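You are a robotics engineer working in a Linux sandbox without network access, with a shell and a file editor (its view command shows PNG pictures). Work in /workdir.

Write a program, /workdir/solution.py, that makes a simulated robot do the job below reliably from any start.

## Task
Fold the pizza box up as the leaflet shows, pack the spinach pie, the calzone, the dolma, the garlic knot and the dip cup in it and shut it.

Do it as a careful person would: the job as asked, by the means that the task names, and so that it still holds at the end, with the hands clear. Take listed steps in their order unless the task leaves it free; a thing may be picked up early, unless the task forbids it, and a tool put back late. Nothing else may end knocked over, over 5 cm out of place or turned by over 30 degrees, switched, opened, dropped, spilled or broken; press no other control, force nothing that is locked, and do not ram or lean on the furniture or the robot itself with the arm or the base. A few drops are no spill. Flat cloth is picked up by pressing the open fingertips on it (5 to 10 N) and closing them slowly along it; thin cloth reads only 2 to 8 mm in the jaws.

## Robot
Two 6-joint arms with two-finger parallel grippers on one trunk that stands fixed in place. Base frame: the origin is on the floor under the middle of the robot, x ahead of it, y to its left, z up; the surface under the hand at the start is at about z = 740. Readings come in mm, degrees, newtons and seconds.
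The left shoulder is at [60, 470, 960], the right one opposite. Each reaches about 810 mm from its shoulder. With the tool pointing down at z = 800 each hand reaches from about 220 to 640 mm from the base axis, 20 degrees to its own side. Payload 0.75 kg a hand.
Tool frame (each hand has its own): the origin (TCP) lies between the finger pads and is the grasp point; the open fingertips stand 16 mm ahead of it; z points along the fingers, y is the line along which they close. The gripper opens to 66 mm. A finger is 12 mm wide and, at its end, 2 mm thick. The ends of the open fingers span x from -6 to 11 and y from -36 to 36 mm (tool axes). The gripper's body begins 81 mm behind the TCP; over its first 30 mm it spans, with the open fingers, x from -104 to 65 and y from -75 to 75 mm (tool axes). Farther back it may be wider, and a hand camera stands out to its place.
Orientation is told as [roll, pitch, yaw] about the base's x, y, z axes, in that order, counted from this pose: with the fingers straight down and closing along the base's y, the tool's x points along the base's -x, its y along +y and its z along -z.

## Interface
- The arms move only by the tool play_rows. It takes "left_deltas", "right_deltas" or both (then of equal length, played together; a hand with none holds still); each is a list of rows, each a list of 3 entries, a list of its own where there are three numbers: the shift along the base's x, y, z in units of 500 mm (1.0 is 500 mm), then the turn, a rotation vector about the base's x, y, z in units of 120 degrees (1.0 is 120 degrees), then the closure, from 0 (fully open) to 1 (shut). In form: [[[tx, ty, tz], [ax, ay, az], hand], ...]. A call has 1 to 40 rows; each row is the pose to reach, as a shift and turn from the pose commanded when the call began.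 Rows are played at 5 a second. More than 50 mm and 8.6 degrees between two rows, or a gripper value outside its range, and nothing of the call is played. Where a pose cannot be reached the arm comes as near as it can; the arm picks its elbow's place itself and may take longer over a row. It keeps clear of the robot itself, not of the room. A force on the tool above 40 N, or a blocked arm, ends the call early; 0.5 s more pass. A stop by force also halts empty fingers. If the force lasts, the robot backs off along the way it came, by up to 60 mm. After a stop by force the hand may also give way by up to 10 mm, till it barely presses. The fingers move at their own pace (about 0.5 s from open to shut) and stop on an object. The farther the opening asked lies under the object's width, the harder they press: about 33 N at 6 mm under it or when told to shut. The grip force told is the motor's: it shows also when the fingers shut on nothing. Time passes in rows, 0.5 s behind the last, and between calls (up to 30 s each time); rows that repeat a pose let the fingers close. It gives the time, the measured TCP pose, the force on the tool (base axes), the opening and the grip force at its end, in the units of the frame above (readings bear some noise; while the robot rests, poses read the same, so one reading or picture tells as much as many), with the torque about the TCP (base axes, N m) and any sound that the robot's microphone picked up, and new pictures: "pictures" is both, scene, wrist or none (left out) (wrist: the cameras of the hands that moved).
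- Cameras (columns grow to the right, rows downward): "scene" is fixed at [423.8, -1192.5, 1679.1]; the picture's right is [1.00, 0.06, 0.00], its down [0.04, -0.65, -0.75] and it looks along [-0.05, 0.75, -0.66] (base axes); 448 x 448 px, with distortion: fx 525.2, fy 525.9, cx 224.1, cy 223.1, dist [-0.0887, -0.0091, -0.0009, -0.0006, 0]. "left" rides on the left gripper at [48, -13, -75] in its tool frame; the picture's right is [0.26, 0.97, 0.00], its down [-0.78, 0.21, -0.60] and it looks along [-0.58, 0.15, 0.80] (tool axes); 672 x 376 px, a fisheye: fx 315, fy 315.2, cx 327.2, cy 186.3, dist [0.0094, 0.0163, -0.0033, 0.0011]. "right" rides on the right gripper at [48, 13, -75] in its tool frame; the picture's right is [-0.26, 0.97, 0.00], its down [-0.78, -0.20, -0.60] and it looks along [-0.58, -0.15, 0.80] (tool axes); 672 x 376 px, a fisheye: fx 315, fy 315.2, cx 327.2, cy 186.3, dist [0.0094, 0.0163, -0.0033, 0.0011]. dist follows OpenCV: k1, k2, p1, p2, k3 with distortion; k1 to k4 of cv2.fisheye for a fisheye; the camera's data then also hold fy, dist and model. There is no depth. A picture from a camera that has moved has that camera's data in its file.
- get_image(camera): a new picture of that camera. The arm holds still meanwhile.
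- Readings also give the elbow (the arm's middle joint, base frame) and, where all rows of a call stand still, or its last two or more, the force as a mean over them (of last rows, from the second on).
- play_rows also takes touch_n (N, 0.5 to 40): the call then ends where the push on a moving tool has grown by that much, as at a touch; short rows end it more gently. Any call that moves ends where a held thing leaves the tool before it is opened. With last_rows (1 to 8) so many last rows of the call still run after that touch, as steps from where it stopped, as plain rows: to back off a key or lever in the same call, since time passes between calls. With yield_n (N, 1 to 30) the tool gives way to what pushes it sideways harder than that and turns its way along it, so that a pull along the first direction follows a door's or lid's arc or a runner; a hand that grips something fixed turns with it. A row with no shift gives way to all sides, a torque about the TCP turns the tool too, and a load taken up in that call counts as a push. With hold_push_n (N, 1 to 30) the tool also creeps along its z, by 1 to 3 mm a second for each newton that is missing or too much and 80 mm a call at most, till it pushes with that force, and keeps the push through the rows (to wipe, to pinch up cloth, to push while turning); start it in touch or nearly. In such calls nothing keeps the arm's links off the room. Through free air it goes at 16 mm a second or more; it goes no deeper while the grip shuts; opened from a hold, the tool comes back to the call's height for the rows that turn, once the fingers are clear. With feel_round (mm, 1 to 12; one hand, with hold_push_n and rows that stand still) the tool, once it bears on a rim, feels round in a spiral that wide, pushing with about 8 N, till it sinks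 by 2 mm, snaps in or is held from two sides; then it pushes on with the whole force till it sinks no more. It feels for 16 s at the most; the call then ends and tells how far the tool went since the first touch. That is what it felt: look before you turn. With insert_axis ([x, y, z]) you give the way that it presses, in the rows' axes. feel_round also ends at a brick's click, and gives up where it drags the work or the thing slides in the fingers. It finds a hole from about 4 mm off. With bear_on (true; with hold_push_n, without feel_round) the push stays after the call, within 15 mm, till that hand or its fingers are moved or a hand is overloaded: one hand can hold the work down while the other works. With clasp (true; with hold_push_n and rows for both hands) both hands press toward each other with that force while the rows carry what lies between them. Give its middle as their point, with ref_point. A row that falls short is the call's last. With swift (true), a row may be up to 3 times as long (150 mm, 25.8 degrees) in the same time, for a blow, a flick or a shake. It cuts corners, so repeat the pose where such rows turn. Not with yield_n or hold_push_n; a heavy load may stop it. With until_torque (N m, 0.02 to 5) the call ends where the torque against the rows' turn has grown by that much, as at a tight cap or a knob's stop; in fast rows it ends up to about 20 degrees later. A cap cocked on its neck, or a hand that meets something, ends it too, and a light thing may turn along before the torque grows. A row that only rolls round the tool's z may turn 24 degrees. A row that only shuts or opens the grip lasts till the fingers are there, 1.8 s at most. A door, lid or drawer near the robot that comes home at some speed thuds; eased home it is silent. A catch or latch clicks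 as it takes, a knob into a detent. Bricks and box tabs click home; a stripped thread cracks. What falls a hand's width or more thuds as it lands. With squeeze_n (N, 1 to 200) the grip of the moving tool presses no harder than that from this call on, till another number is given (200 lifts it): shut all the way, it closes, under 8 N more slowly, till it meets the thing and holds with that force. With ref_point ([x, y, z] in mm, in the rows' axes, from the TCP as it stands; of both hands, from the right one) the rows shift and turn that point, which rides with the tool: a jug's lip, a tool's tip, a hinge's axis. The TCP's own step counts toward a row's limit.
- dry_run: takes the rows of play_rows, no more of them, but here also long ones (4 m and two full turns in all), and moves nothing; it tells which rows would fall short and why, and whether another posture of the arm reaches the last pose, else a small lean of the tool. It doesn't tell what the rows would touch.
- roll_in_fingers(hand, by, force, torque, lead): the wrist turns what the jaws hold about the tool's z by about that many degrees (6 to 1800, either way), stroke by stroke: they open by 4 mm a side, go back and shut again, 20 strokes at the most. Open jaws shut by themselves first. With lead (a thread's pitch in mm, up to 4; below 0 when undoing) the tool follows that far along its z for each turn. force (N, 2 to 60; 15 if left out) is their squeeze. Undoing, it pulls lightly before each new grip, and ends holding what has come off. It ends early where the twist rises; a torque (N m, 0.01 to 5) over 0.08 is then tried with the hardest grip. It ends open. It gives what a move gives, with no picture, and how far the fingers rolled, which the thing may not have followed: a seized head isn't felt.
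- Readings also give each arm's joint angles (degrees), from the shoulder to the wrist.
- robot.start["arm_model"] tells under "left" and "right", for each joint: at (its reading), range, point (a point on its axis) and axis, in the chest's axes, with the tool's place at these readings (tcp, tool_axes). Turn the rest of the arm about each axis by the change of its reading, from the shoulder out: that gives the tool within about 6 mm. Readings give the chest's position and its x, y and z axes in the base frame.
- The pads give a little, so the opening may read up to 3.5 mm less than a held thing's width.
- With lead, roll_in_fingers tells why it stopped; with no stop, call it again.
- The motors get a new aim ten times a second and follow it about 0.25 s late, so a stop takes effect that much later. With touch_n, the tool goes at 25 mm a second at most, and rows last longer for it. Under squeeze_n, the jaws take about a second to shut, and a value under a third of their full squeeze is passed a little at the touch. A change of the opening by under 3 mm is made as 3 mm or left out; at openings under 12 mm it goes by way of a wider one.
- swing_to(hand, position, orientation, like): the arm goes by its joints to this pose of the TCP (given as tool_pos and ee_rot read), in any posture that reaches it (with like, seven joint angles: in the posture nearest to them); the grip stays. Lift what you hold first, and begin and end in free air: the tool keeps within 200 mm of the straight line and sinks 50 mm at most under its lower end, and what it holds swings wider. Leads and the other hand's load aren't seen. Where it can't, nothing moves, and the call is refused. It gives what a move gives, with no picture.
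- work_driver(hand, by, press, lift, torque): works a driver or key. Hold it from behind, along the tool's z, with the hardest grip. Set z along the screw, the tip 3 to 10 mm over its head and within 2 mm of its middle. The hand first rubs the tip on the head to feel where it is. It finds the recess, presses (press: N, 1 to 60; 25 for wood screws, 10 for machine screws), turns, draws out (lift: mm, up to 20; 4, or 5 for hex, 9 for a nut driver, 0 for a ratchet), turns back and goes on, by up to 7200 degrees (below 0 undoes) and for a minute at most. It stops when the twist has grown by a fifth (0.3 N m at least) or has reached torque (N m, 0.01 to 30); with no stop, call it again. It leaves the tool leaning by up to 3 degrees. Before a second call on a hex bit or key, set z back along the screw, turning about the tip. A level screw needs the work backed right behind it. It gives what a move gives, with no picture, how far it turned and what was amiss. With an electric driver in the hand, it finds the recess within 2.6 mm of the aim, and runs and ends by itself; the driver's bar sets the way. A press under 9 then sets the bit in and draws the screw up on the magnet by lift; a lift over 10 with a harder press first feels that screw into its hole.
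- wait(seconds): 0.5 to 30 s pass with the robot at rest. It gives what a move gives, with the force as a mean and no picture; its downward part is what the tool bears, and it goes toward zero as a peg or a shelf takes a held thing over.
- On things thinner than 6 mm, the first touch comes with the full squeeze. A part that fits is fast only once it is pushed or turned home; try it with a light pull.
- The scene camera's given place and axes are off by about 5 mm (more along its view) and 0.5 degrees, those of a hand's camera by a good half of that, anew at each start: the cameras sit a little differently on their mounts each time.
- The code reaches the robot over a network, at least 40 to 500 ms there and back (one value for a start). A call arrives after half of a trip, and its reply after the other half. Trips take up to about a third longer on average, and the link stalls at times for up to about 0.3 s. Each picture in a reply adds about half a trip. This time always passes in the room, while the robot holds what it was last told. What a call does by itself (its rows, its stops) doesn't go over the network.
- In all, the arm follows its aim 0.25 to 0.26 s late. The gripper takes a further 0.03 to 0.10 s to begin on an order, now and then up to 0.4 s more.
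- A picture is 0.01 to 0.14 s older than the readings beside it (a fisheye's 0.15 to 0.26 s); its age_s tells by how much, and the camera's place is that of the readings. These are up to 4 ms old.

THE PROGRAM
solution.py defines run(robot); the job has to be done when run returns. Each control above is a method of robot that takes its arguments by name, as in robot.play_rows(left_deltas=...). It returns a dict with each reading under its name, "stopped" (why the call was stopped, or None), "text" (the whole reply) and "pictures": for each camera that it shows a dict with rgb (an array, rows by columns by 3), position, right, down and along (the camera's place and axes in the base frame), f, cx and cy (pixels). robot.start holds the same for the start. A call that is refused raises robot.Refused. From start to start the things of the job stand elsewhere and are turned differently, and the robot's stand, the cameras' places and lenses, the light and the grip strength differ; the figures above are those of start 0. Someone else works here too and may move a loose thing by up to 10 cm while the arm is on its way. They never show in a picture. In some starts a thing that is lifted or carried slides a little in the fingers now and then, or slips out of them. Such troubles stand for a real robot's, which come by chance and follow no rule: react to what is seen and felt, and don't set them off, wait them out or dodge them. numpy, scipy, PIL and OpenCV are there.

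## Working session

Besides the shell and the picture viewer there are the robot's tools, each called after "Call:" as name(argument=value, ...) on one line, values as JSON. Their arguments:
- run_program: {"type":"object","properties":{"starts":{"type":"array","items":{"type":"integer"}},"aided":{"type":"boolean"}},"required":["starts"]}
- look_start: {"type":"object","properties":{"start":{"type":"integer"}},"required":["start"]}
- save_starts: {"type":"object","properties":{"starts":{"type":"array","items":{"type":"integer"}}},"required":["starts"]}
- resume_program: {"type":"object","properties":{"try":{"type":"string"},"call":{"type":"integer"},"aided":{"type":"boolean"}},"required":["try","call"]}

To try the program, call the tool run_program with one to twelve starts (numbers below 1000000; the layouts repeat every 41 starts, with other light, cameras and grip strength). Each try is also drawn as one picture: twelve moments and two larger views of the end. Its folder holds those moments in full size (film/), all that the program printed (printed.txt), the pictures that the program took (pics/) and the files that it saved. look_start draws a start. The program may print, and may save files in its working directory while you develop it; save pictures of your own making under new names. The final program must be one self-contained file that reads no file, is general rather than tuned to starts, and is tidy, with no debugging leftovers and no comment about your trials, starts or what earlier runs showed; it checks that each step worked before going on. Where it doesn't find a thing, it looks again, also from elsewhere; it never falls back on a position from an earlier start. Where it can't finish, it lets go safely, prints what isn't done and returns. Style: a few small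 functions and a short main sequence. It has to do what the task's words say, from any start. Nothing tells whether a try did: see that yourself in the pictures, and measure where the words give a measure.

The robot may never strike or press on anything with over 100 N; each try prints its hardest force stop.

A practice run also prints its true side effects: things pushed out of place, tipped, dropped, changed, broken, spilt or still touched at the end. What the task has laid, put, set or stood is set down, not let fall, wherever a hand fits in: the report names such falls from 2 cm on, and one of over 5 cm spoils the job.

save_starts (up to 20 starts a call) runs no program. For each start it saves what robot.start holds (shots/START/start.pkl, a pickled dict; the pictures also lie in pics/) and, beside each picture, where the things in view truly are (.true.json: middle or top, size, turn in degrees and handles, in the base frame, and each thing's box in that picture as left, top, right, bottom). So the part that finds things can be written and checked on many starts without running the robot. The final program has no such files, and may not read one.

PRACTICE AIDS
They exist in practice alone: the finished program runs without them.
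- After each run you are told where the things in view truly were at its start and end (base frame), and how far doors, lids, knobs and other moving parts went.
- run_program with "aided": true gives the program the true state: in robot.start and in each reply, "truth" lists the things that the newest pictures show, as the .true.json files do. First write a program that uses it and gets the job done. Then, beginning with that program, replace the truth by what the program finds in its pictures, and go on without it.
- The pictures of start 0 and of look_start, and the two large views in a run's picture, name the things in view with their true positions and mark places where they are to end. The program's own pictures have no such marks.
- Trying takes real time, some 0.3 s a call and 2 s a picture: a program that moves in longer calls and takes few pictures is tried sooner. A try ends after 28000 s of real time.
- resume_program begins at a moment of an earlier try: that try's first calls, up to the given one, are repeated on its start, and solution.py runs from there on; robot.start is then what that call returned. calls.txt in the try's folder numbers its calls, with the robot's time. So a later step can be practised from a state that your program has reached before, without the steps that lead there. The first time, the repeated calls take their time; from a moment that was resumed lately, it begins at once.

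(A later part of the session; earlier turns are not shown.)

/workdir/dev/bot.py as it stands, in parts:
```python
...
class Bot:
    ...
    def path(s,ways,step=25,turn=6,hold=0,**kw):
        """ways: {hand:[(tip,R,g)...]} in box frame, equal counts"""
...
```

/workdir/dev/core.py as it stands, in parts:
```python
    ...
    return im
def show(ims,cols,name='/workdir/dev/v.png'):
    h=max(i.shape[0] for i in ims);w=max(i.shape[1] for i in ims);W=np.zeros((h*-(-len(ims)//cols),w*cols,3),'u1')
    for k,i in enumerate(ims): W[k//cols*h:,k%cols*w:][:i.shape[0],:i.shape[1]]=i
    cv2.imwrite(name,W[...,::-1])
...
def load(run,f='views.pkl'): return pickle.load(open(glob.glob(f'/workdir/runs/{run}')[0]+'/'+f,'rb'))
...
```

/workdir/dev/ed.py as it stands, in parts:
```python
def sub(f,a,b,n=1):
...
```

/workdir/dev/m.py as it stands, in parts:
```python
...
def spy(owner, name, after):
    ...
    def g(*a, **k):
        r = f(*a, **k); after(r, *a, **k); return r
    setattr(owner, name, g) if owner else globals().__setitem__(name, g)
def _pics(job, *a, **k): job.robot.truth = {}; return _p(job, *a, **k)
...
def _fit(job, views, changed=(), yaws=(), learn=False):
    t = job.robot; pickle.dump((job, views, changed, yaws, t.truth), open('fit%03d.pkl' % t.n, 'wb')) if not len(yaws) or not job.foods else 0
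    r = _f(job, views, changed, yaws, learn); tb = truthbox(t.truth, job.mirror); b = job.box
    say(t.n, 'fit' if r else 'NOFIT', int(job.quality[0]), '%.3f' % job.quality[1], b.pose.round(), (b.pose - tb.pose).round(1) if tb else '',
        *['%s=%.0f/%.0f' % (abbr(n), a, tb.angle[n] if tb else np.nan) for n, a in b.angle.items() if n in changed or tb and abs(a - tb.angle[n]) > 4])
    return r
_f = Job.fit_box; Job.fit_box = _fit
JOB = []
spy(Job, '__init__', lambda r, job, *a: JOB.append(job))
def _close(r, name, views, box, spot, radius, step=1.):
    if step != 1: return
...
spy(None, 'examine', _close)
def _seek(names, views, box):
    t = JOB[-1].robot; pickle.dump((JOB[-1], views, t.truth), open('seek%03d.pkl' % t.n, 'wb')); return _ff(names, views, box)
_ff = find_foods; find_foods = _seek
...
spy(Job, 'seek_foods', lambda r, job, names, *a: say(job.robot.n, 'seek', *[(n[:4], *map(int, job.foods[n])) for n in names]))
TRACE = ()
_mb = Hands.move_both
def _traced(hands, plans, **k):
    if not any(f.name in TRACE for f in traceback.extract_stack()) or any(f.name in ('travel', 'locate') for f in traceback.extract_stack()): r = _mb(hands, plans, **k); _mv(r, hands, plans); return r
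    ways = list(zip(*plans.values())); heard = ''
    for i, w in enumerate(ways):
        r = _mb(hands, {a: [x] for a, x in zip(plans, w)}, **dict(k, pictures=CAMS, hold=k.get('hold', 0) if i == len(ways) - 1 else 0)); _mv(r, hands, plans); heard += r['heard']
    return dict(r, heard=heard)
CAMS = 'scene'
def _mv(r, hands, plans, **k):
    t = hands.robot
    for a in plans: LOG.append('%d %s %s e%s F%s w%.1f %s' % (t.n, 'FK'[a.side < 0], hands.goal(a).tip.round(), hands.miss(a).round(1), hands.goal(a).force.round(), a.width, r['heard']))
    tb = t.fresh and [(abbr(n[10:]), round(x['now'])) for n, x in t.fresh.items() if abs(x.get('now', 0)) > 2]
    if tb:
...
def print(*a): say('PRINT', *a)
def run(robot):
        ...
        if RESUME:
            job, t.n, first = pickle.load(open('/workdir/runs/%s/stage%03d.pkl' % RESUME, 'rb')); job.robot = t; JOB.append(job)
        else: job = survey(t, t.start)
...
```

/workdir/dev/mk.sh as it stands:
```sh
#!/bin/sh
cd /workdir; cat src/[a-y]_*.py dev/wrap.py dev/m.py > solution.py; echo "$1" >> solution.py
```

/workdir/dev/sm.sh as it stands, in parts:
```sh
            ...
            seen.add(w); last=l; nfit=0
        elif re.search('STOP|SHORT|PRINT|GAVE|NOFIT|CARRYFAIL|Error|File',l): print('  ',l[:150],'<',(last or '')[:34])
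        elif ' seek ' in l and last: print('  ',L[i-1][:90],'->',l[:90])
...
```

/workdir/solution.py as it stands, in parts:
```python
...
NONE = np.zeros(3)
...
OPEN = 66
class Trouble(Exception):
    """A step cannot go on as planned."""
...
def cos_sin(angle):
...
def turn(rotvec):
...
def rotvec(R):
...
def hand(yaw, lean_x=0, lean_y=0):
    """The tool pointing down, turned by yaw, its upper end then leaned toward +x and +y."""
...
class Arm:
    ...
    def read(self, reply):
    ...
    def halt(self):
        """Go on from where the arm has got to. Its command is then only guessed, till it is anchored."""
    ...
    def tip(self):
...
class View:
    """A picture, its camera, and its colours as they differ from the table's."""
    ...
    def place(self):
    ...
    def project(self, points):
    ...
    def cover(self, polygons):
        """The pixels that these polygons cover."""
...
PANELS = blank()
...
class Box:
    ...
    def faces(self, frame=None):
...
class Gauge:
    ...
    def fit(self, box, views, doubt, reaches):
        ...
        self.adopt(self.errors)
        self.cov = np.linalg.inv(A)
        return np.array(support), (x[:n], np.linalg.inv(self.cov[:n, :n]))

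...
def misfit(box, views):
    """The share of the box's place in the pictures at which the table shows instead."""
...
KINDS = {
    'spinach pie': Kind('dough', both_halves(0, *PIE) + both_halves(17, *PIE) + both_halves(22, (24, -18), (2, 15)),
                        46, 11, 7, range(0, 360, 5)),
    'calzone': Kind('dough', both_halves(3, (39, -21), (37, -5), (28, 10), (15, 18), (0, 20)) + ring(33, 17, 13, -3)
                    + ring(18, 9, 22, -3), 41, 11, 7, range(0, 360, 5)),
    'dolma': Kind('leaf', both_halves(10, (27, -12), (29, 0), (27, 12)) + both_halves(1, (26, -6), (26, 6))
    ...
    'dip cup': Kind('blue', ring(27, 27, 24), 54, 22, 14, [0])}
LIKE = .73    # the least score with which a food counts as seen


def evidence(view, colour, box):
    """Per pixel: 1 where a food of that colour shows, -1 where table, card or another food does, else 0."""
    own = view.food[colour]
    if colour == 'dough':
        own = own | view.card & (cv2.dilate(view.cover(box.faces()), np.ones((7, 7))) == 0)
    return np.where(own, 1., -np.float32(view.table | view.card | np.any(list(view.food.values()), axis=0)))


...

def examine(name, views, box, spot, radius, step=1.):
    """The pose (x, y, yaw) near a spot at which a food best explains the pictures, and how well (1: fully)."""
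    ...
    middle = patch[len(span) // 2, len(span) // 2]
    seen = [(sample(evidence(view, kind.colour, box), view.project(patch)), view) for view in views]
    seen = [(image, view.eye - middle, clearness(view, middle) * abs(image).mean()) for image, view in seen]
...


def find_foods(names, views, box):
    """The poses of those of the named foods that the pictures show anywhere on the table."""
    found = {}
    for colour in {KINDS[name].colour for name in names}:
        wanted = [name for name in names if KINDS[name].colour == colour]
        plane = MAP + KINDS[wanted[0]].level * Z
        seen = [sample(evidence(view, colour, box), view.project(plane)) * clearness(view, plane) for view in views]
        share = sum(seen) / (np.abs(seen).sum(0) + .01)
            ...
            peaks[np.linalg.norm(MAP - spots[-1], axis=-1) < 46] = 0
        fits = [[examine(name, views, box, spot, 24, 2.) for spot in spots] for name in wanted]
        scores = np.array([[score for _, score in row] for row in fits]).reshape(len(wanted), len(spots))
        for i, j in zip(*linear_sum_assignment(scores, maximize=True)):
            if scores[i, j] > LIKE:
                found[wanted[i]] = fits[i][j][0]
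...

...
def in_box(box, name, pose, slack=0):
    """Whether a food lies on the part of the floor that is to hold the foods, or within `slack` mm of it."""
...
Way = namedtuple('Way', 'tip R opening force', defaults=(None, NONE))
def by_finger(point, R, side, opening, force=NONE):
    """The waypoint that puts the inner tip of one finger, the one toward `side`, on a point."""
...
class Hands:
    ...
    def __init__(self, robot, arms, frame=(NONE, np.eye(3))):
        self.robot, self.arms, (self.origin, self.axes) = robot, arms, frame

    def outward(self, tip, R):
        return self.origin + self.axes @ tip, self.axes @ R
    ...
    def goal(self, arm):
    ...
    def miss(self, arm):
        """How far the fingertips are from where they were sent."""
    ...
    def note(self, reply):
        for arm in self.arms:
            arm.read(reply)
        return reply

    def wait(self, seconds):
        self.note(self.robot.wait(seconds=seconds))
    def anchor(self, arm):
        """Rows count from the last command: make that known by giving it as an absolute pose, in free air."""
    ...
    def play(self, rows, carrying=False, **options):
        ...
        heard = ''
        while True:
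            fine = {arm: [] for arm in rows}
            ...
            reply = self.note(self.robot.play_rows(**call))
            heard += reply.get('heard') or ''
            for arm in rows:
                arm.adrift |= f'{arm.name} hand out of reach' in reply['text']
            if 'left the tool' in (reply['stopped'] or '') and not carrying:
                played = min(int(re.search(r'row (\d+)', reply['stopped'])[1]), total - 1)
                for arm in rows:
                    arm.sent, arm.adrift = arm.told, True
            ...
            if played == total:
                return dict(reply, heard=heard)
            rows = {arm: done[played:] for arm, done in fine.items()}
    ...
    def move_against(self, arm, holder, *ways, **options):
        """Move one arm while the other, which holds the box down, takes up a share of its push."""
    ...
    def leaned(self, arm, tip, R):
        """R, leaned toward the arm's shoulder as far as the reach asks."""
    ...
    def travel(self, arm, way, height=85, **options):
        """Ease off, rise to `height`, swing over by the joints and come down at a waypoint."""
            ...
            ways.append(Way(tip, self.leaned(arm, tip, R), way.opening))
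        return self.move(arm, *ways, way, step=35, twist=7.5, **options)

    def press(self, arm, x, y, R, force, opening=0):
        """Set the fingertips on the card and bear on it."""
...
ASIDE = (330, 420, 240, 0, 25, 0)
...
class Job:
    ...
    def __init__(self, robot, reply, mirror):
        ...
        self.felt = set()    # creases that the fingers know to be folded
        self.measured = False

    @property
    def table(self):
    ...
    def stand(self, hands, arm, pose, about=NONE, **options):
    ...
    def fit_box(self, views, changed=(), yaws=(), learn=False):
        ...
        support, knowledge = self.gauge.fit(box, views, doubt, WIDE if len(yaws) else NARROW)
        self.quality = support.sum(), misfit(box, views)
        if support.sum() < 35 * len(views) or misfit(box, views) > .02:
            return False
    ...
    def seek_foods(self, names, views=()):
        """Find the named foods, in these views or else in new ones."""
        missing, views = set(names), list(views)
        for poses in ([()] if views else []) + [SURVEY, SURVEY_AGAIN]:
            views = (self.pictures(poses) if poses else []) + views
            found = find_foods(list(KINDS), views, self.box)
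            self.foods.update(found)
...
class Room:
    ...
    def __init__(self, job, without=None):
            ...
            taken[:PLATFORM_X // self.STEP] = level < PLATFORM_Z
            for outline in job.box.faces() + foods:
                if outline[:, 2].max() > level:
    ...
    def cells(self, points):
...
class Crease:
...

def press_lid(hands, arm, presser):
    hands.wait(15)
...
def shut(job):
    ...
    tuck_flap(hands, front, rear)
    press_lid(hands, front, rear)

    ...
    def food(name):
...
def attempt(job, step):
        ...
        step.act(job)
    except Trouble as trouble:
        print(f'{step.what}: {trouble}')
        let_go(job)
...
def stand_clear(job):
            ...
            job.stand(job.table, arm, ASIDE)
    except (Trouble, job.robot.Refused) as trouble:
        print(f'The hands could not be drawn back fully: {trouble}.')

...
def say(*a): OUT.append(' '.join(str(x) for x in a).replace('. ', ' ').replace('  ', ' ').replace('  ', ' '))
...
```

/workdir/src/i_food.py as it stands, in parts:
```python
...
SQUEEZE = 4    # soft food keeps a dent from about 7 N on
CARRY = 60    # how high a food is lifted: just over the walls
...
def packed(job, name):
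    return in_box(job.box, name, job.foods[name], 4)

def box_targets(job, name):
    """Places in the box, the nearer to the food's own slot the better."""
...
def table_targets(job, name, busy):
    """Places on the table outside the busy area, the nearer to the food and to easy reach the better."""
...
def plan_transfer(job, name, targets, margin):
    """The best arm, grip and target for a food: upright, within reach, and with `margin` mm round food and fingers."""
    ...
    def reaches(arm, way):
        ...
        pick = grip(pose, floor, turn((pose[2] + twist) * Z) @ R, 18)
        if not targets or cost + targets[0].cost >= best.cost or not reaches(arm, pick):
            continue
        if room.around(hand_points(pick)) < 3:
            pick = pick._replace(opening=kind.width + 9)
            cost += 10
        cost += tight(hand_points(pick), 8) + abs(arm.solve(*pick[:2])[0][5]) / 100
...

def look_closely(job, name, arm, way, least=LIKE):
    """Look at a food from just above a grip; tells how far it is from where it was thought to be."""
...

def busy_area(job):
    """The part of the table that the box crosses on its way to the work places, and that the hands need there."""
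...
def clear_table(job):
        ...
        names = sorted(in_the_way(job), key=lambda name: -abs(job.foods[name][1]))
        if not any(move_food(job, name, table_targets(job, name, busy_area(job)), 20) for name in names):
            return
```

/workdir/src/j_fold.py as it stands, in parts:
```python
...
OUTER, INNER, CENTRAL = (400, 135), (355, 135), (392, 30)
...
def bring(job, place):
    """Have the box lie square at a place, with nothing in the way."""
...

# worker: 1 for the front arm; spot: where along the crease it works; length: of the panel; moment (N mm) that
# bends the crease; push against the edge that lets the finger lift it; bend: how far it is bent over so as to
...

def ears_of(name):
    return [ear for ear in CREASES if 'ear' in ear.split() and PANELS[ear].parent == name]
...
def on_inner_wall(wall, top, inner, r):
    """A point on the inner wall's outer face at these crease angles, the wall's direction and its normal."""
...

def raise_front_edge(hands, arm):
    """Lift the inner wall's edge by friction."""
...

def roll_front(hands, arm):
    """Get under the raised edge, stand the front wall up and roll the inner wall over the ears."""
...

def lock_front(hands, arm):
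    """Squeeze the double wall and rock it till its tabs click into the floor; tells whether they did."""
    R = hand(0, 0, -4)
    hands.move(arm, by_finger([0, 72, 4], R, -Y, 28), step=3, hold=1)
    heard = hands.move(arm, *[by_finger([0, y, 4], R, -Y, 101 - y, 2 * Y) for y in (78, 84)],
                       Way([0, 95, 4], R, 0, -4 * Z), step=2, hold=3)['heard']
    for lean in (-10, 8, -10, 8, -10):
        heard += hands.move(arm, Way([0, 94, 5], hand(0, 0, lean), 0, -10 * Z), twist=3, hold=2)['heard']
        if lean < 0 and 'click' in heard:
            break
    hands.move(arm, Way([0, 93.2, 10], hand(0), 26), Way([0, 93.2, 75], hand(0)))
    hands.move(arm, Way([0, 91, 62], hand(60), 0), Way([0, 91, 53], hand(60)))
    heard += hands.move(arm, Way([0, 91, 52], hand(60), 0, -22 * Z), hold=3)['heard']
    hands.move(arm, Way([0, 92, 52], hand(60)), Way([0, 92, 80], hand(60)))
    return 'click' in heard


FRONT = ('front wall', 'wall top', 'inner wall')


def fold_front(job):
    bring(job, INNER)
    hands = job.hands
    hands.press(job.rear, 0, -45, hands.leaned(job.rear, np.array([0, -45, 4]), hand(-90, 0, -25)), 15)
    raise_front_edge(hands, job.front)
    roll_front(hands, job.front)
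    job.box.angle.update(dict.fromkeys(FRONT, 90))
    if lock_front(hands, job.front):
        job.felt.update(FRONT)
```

```bash
cd /workdir; cp -r src src_065; cat > /tmp/e.py <<'P'
import sys; sys.path.insert(0,'/workdir/dev')
from ed import sub
# --- motion: a stop resets both hands; sounds are collected; drift is caught
sub('f_move','''(self.origin, self.axes) = robot, arms, frame
''','''(self.origin, self.axes) = robot, arms, frame
        self.clicks = 0
''')
sub('f_move','''            arm.read(reply)
        return reply
''','''            arm.read(reply)
        self.clicks += (reply.get('heard') or '').count('click')
        return reply
''')
sub('f_move','''        heard = ''
        while True:''','''        while True:''')
sub('f_move','''            heard += reply.get('heard') or ''
''','')
sub('f_move','''                for arm in rows:
                    arm.sent, arm.adrift = arm.told, True
            elif reply['stopped']:
                for arm in rows:
                    arm.halt()''','''                for arm in self.arms:    # any stop resets the commands of both hands
                    fine.setdefault(arm, [(*arm.sent, arm.opening)] * total)
                    arm.sent, arm.adrift = arm.told, True
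            elif reply['stopped']:
                for arm in self.arms:
                    arm.halt()''')
sub('f_move','return dict(reply, heard=heard)','return reply')
sub('f_move','''        return self.move(arm, *ways, way, step=35, twist=7.5, **options)
''','''        reply = self.move(arm, *ways, way, step=35, twist=7.5, **options)
        if np.linalg.norm(self.miss(arm)) > 14 and not arm.adrift:
            self.anchor(arm)
        return reply
''')
# --- the arms' pedestals
sub('h_room','''BANDS =''','''PEDESTAL = 122    # the radius kept free round each arm's foot
BANDS =''')
sub('h_room','''            for outline in job.box.faces() + foods:''','''            for i, j in self.cells(np.array([arm.shoulder for arm in job.arms])).tolist():
                cv2.circle(taken, (j, i), PEDESTAL // self.STEP, 1, -1)
            for outline in job.box.faces() + foods:''')
# --- foods: mask the others
sub('e_food','''LIKE = .73    # the least score with which a food counts as seen


def evidence(view, colour, box):
    """Per pixel: 1 where a food of that colour shows, -1 where table, card or another food does, else 0."""
    own = view.food[colour]
    if colour == 'dough':
        own = own | view.card & (cv2.dilate(view.cover(box.faces()), np.ones((7, 7))) == 0)
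    return np.where(own, 1., -np.float32(view.table | view.card | np.any(list(view.food.values()), axis=0)))
''','''LIKE, FAINT = .73, .5    # the least score with which a food counts as seen: on the table, and in the box or under the hand


def evidence(view, colour, box, known):
    """Per pixel: 1 where a food of that colour shows, -1 where table, card or another food does, else 0.

    The `known` foods of the same colour are left out.
    """
    own = view.food[colour]
    if colour == 'dough':
        own = own | view.card & (cv2.dilate(view.cover(box.faces()), np.ones((7, 7))) == 0)
    votes = np.where(own, 1., -np.float32(view.table | view.card | np.any(list(view.food.values()), axis=0)))
    for name, (x, y, yaw) in known.items():
        if KINDS[name].colour == colour:
            hull = cv2.convexHull(np.int32(view.project(np.array(KINDS[name].shape) @ turn(yaw * Z).T + [x, y, 3])))
            cv2.fillConvexPoly(votes, hull, 0)
    return votes
''')
sub('e_food','def examine(name, views, box, spot, radius, step=1.):','def examine(name, views, box, known, spot, radius, step=1.):')
sub('e_food','evidence(view, kind.colour, box)','evidence(view, kind.colour, box, known)')
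sub('e_food','''def find_foods(names, views, box):
    """The poses of those of the named foods that the pictures show anywhere on the table."""
    found = {}
''','''def find_foods(views, box, known):
    """The poses of those foods, but for the known ones, that the pictures show anywhere on the table."""
    names, found = [name for name in KINDS if name not in known], {}
''')
sub('e_food','evidence(view, colour, box), view.project(plane)','evidence(view, colour, box, known), view.project(plane)')
sub('e_food','examine(name, views, box, spot, 24, 2.)','examine(name, views, box, known, spot, 24, 2.)')
sub('e_food','''            if scores[i, j] > LIKE:''','''            if scores[i, j] > (FAINT if in_box(box, wanted[i], fits[i][j][0], 20) else LIKE):''')
sub('g_job','''        missing, views = set(names), list(views)
''','''        missing, views = set(names), list(views)
        known = {name: pose for name, pose in self.foods.items() if name not in names and in_box(self.box, name, pose, 15)}
''')
sub('g_job','find_foods(list(KINDS), views, self.box)','find_foods(views, self.box, known)')
sub('g_job','''        self.measured = False
''','''        self.measured, self.clicks = False, 0
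        self.fallen = set()    # foods that have slipped from the fingers and were not set down since
        self.barred = []    # grips that an arm has fallen short of, as (food, arm, the tool's axes)
''')
sub('i_food','''    return in_box(job.box, name, job.foods[name], 4)''','''    return name not in job.fallen and in_box(job.box, name, job.foods[name], 4)''')
sub('i_food','''        if not targets or cost + targets[0].cost >= best.cost or not reaches(arm, pick):
            continue
''','''        if not targets or cost + targets[0].cost >= best.cost or not reaches(arm, pick):
            continue
        if any(bar[:2] == (name, arm) and np.linalg.norm(rotvec(bar[2] @ pick.R.T)) < 15 for bar in job.barred):
            continue
''')
s=open('/workdir/src/i_food.py').read()
a=s.index('def look_closely'); b=s.index('def busy_area')
s=s[:a]+'''def look_closely(job, name, arm, way, least):
    """Look at a food from a waypoint just above it; tells how far it is from where it was thought to be."""
    way = way._replace(R=job.table.leaned(arm, way.tip, way.R))
    view = View(job.table.travel(arm, way, height=CARRY + 10, hold=2, pictures='wrist')['pictures'][arm.name], arm)
    before, others = job.foods[name], {other: pose for other, pose in job.foods.items() if other != name}
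    pose, score = examine(name, [view], job.box, others, before, 20)
    if score < least:
        job.seek_foods([name])
        return np.inf
    job.foods[name] = pose
    return np.linalg.norm(pose[:2] - before[:2])


def drawn_back(way):
    return Way(way.tip - 75 * way.R[:, 2], way.R, OPEN)


def approach(job, name, targets, margin):
    """Bring a hand down over a food, planning anew while that is not where it was seen last. None if no grip will do."""
    looked = None
    for _ in range(10):
        plan = plan_transfer(job, name, targets, margin)
        if plan is None:
            return None
        if plan.arm is looked:
            if look_closely(job, name, plan.arm, plan.pick._replace(tip=plan.pick.tip + 32 * Z), FAINT) < 7:
                return plan
            looked = None
        else:
            job.stand(job.table, next(arm for arm in job.arms if arm is not plan.arm), ASIDE)
            least = FAINT if in_box(job.box, name, job.foods[name], 20) else LIKE
            looked = plan.arm if look_closely(job, name, plan.arm, drawn_back(plan.pick), least) < 12 else None
    raise Trouble(f'the {name} is not where it was seen')


def carry(job, name, plan):
    """Take a food, set it down at its target and let go; tells whether it stayed in the fingers all the way."""
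    hands, arm, pick, put = job.table, plan.arm, plan.pick, plan.put

    def holding():
        return abs(arm.width - KINDS[name].width) < 10

    def release(way):
        hands.move(arm, way._replace(opening=max(way.opening, arm.width + 8)), hold=3, squeeze_n=200)
        hands.move(arm, Way(way.tip + CARRY * Z, way.R), step=15)

    hands.move(arm, pick, step=8, hold=2)
    if arm.adrift:
        job.barred.append((name, arm, pick.R))
        return False
    hands.move(arm, pick._replace(opening=0), hold=8, squeeze_n=SQUEEZE)
    if not holding():
        release(pick)
        return False
    try:
        hands.move(arm, Way(pick.tip + 10 * Z, pick.R), Way(pick.tip + CARRY * Z, pick.R), step=10, carrying=True)
        hands.travel(arm, Way(put.tip + CARRY * Z, put.R), height=CARRY, hold=1, carrying=True)
        if holding():
            hands.move(arm, Way(put.tip + 25 * Z, put.R), step=10, hold=1, carrying=True)
            hands.move(arm, put._replace(opening=0), step=5, hold=2, carrying=True)
    except Trouble:
        if holding():
            hands.travel(arm, pick._replace(opening=0), height=CARRY + 10)
            release(pick)
            return False
    if not holding():
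        job.fallen.add(name)
        return False
    release(put)
    job.foods[name] = plan.target.pose
    job.fallen.discard(name)
    return True


def move_food(job, name, targets, margin):
    """Bring a food to the best of the targets, and see where it has ended up. False if none can be reached."""
    plan = approach(job, name, targets, margin)
    if plan and carry(job, name, plan):
        look_closely(job, name, plan.arm, drawn_back(plan.put), FAINT)
    elif plan:
        job.seek_foods([name])
    return plan is not None


def set_aside(job, name):
    return move_food(job, name, table_targets(job, name, busy_area(job)), 20)


def pack(job, name):
    """Put a food in the box, by way of the table if no grip serves both ends."""
    if not move_food(job, name, box_targets(job, name), 5) and not set_aside(job, name):
        job.fallen.discard(name)    # no hand fits in: it stays as it lies


'''+s[b:]
s=s.replace("if not any(move_food(job, name, table_targets(job, name, busy_area(job)), 20) for name in names):","if not any(set_aside(job, name) for name in names):")
open('/workdir/src/i_food.py','w').write(s)

# --- folding
s=open('/workdir/src/j_fold.py').read()
a=s.index('# worker: 1 for'); b=s.index('def ears_of')
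s=s[:a]+'''# worker: 1 for the front arm; hold: where the other hand bears down (x, y, yaw, lean, opening); spot: where along
# the crease it works; length: of the panel; moment (N mm) that bends the crease; push against the edge that lets
# the finger lift it; uplift: the share of that push with which the finger is held up, as an arm sinks when it pushes
# away from itself; bend: how far the panel is bent over so as to spring back to `rest`; least: the angle that will do.
Fold = namedtuple('Fold', 'place worker hold spot length moment push uplift bend rest least', defaults=[None] * 3)
FOLDS = {
    'near side': Fold(OUTER, 1, (25, -30, 90, -33, OPEN), 5, 49.2, 250, 14, .15, 151, 90, 86),
    'far side': Fold(INNER, 1, (-25, -30, 90, -33, OPEN), 5, 49.2, 250, 14, 0, 151, 90, 86),
    'inner wall': Fold(INNER, 1, (0, -45, -90, -25, 0), 0, 45.7, 230, 14, 0),
    'far wing': Fold(INNER, -1, (-35, -230, -90, 33, 56), -255, 39.5, 230, 16, .05, 156, 95, 87),
    'flap': Fold(INNER, -1, (0, -190, -90, 28, 56), 0, 40, 220, 16, .1, 98, 62, 48),
    'near wing': Fold(OUTER, -1, (27, -230, -90, 35, 50), -255, 39.5, 230, 16, .25, 156, 95, 87)}
SPRING_BACK = .65    # the share of a further bend that stays


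class Crease:
    """Folds one panel up from the table with one fingertip, while the other hand holds the box down."""

    RAISING = (0, 0, 6, 14, 23), (32, 38)    # the angles by which the edge is raised: as far as needed, and further

    def __init__(self, job, name):
        self.fold, self.hands, self.out = FOLDS[name], job.hands, PANELS[name].out
        self.worker, self.holder = job.arms[::self.fold.worker]
        self.sideways = abs(self.out[0]) * self.fold.worker * Y    # along the crease, away from the other hand
        self.root = self.out * (self.out @ PANELS[name].hinge) + self.fold.spot * abs(np.cross(Z, self.out))
        self.length, self.lift = self.fold.length, self.fold.moment / self.fold.length

    def axes(self, outward, sideways=0):
        return hand(-90 * abs(self.out[0]), *(outward * self.out + sideways * self.sideways)[:2])

    def way(self, r, z, R, opening, force=NONE):
        return by_finger(self.root + r * self.out + z * Z, R, self.out, opening, force)

    def force(self, angle, inward, onward):
        c, s = cos_sin(angle)
        return onward * (c * Z - s * self.out) - inward * (c * self.out + s * Z - self.fold.uplift * min(angle / 16, 1) * Z)

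    def on_edge(self, angle):
        """The fingertip against the panel's edge, lifting it."""
        force = self.force(angle, self.fold.push, min(angle / 16, 1) * self.lift)
        return self.way(*(self.length * np.array(cos_sin(angle))), self.axes(8), 58, force)

    def on_face(self, angle, opening, r, share=1):
        """The fingertip on the panel's outer face, bending it further."""
        c, s = cos_sin(angle)
        onward = self.lift * (.9 + angle / 300) + np.clip((angle - 130) / 2, 0, 8 * (self.length > 45))
        return self.way(r * c + 1.5 * s, r * s + 1.5 - 1.5 * c, self.axes(11, 12), opening, share * self.force(angle, 0, onward))

    def move(self, *ways, **options):
        self.hands.move_against(self.worker, self.holder, *ways, **options)

    def slipped(self):
        return self.hands.miss(self.worker) @ self.out < -11

    def hold_down(self):
        x, y, yaw, lean, opening = self.fold.hold
        self.hands.press(self.holder, x, y, self.hands.leaned(self.holder, np.array([x, y, 4]), hand(yaw, 0, lean)), 22, opening)

    def seat(self, R, opening, r):
        """Set the finger on the table, push it against the panel's edge, and take that as the true place."""
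        height = np.clip(self.hands.goal(self.worker).tip[2], 20, 85)
        self.hands.travel(self.worker, self.way(self.length + 6, 20, R, opening), height=height)
        self.move(self.way(self.length + 6, 8, R, opening), step=8)
        self.move(self.way(self.length + 6, 0, R, opening, -7 * Z), step=3, hold=1)
        self.move(self.way(r, 0, R, opening, -self.fold.push * self.out - 4.5 * Z), hold=2)
        if not self.slipped():
            self.root = self.root + np.clip(self.hands.miss(self.worker), -6, 6)

    def raise_edge(self):
        """Lift the edge by friction, far enough for a fingertip to get under it; anew if the finger slips off early."""
        R, (needed, further) = self.axes(8), self.RAISING
        for _ in range(3):
            self.seat(R, 58, self.length)
            self.move(*map(self.on_edge, needed), step=12, hold=1)
            if raised := not self.slipped():
                self.move(*map(self.on_edge, further), step=12, hold=1)
            self.move(self.way(self.length + 9, .7 * further[-1], R, 58), step=8)
            if raised:
                return

    def sweep(self, bend):
        """Get under the raised edge and carry the panel over."""
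        R, L, ways = self.axes(11, 12), self.length, []
        self.root = self.root + self.sideways * (30 if L > 45 else 10)
        self.seat(R, 60, L - 1)
        for a in (10, 15, *range(20, 90, 10)):
            c, s = cos_sin(a)
            force = self.force(a, self.fold.push * np.clip((70 - a) / 45, 0, 1), self.lift * (.9 + a / 300))
            ways.append(self.way(L * c + 1.5 * s - 1, np.clip(L * s - 7 - a / 15, 0, L - 16), R, 60, force))
        self.bend_over(ways + [self.on_face(a, 20 if a > 90 else 40, L - 16) for a in (*np.arange(90, bend, 10), bend)], bend)

    def press_over(self, angle, bend):
        """Bend a panel that already stands, with shut fingers."""
        r = self.length - 14
        self.root = self.root + self.sideways * (30 if self.length > 45 else 0)
        self.hands.travel(self.worker, self.way(self.length + 6, r * cos_sin(angle)[1] - 5, self.axes(11, 12), 0))
        self.bend_over([self.on_face(a, 0, r, np.clip((a - angle + 10) / 40, 0, 1))
                        for a in (*np.arange(angle, bend, 10), bend)], bend)

    def bend_over(self, ways, bend):
        """Bend, give the crease time to set, and let it come back gently."""
        self.move(*ways, step=6, hold=1)
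        self.hands.wait(15)
        back = [way._replace(force=.3 * way.force) for way in ways[::-1][:max(1, int(bend - 95) // 10)]]
        self.move(*back, self.way(0, self.length + 25, ways[-1].R, ways[-1].opening), step=8)


'''+s[b:]
a=s.index('def raise_front_edge'); b=s.index('def roll_front')
s=s[:a]+'''class FrontCreases(Crease):
    """The inner wall's edge, which hangs on three creases that all give as it is raised."""

    RAISING = (0, 4, 9, 16, 24, 32, 40), (48, 56)

    def on_edge(self, angle):
        inner = min(.42 * angle, 14)
        point, along, normal = on_inner_wall(.4 * inner, angle - 1.4 * inner, inner, self.length)
        force = min(angle / 32, 1) * self.lift * normal - self.fold.push * along
        return self.way(point[1] - PANELS['inner wall'].hinge[1], point[2] - .5, self.axes(8), 58, force)


'''+s[b:]
a=s.index('def lock_front')
s=s[:a]+'''def lock_front(hands, arm):
    """Squeeze the double wall and rock it till its tabs click into the floor, then press it home from above."""
    R = hand(0, 0, -4)
    hands.move(arm, by_finger([0, 72, 4], R, -Y, 28), step=3, hold=1)
    hands.move(arm, *[by_finger([0, y, 4], R, -Y, 101 - y, 2 * Y) for y in (78, 84)], Way([0, 95, 4], R, 0, -4 * Z), step=2, hold=3)
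    for lean in (-10, 8, -10, 8, -10):
        hands.move(arm, Way([0, 94, 5], hand(0, 0, lean), 0, -10 * Z), twist=3, hold=2)
        if lean < 0 and hands.clicks >= TABS:
            break
    hands.move(arm, Way([0, 93.2, 10], hand(0), 26), Way([0, 93.2, 75], hand(0)))
    hands.move(arm, Way([0, 91, 62], hand(60), 0), Way([0, 91, 53], hand(60)))
    hands.move(arm, Way([0, 91, 52], hand(60), 0, -22 * Z), hold=3)
    hands.move(arm, Way([0, 92, 52], hand(60)), Way([0, 92, 80], hand(60)))


FRONT, TABS = ('front wall', 'wall top', 'inner wall'), 2


def fold_front(job):
    """Stand the front wall up, roll its inner wall over the ears and lock that by its tabs."""
    bring(job, INNER)
    creases = FrontCreases(job, 'inner wall')
    hands, hands.clicks = creases.hands, job.clicks
    creases.hold_down()
    try:
        if job.box.angle['front wall'] < 30:
            creases.raise_edge()
        else:
            hands.travel(job.front, Way([0, 180, 54], hand(0, 0, 8), 58))
        job.box.angle.update(dict.fromkeys(FRONT, 90))
        roll_front(hands, job.front)
        lock_front(hands, job.front)
    finally:
        job.clicks = hands.clicks
        if job.clicks >= TABS:
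            job.felt.update(FRONT)


'''
open('/workdir/src/j_fold.py','w').write(s)
sub('l_main','''    except Trouble as trouble:
        print(f'{step.what}: {trouble}')''','''    except (Trouble, job.robot.Refused) as trouble:
        print(f'{step.what}: {trouble}')''')
sub('k_shut','def press_lid(hands, arm, presser):','def press_lid(hands, presser):')
sub('k_shut','press_lid(hands, front, rear)','press_lid(hands, rear)')
sub('e_fit','''        self.cov = np.linalg.inv(A)
        return np.array(support), (x[:n], np.linalg.inv(self.cov[:n, :n]))''','''        return np.array(support), (x[:n], np.linalg.inv(np.linalg.inv(A)[:n, :n]))''')
sub('g_job','''        self.quality = support.sum(), misfit(box, views)
''','')
# dev harness
sub('dev/m.py','''int(job.quality[0]), '%.3f' % job.quality[1], ''','''*Q, ''')
sub('dev/m.py','''JOB = []
''','''JOB = []; Q = [0, 0]
spy(Gauge, 'fit', lambda r, g, box, views, *a: Q.__setitem__(slice(0, 2), [int(r[0].sum()), '%.3f' % misfit(box, views)]))
''')
sub('dev/m.py','def _close(r, name, views, box, spot, radius, step=1.):','def _close(r, name, views, box, known, spot, radius, step=1.):')
sub('dev/m.py','''def _seek(names, views, box):''','''def _seek(views, box, known):''')
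sub('dev/m.py','return _ff(names, views, box)','return _ff(views, box, known)')
sub('dev/m.py',"; heard += r['heard']\n    return dict(r, heard=heard)","\n    return r")
sub('dev/m.py',"a.width, r['heard']))","a.width, r.get('heard') or ''))")
sub('dev/m.py',"job.robot = t; JOB.append(job)","job.robot = t; JOB.append(job); [job.__dict__.setdefault(*x) for x in dict(clicks=0, fallen=set(), barred=[]).items()]")
sub('dev/m.py',"TRACE = ()","spy(Crease, 'slipped', lambda r, c: r and say(c.hands.robot.n, 'SLIP', c.hands.miss(c.worker).round()))\nspy(Hands, 'anchor', lambda r, h, a: say(h.robot.n, 'anchor', a.name, h.miss(a).round()))\nTRACE = ()")
sub('dev/sm.sh','STOP|SHORT','SLIP|STOP|SHORT')
P
python3 /tmp/e.py; sh dev/mk.sh ""; python3 -c "
import ast;ast.parse(open('/workdir/solution.py').read())"; python3 -m pyflakes solution.py 2>&1 | head; cd dev; cat > w6.py <<'P'
from core import *
for run,f,name in (('065_start19','seek426.pkl','calzone'),):
    job, views, T = load(run, f)
    known={n:p for n,p in job.foods.items() if n!=name and in_box(job.box,n,p,15)}
    _e=examine
    def examine(*a):
        r=_e(*a); print(a[0],r); return r
    print(find_foods(views,job.box,known), T[name]['centre'])
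import os
# near looks
for d in sorted(glob.glob('/workdir/runs/065_*')):
    out=[]
    for f in sorted(glob.glob(d+'/food*.pkl')):
        job,name,views,spot,T=pickle.load(open(f,'rb'))
        if in_box(job.box,name,spot,20):
            oth={n:p for n,p in job.foods.items() if n!=name}
            a=_e(name,views,job.box,{},spot,20);b=_e(name,views,job.box,oth,spot,20)
            out.append('%s %.2f/%.2f d%.0f'%(name[:3],a[1],b[1],np.linalg.norm(a[0][:2]-b[0][:2])))
    print(d[-8:],*out,sep=' | ')
P
python3 w6.py
```

```text
python3.13: No module named pyflakes
{'calzone': array([365.,  64., 185.])} [360.0, 74.0, 754.0]
5_start1 | dol 0.81/0.81 d0 | dip 0.82/0.82 d0 | gar 0.74/0.74 d0 | spi 0.90/0.90 d0 | cal 0.75/0.75 d0 | cal 0.80/0.80 d0 | cal 0.81/0.81 d0
_start12
_start19 | dol 0.89/0.89 d0 | dip 0.87/0.87 d0 | gar 0.72/0.72 d0 | spi 0.84/0.84 d0
_start22 | dol 0.86/0.86 d0 | dip 0.87/0.87 d0 | gar 0.73/0.73 d0 | spi 0.82/0.82 d0 | cal 0.86/0.86 d0
_start25 | dol 0.85/0.85 d0 | dip 0.87/0.87 d0 | gar 0.76/0.76 d0 | spi 0.89/0.89 d0 | cal 0.86/0.86 d0
5_start3 | dol 0.84/0.84 d0 | dip 0.86/0.86 d0 | gar 0.75/0.75 d0 | spi 0.80/0.80 d0 | cal 0.81/0.81 d0
5_start6 | dol 0.83/0.83 d0
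5_start7 | dol 0.83/0.83 d0 | dip 0.86/0.86 d0 | gar 0.70/0.70 d0 | spi 0.91/0.91 d0 | cal 0.83/0.83 d0
```

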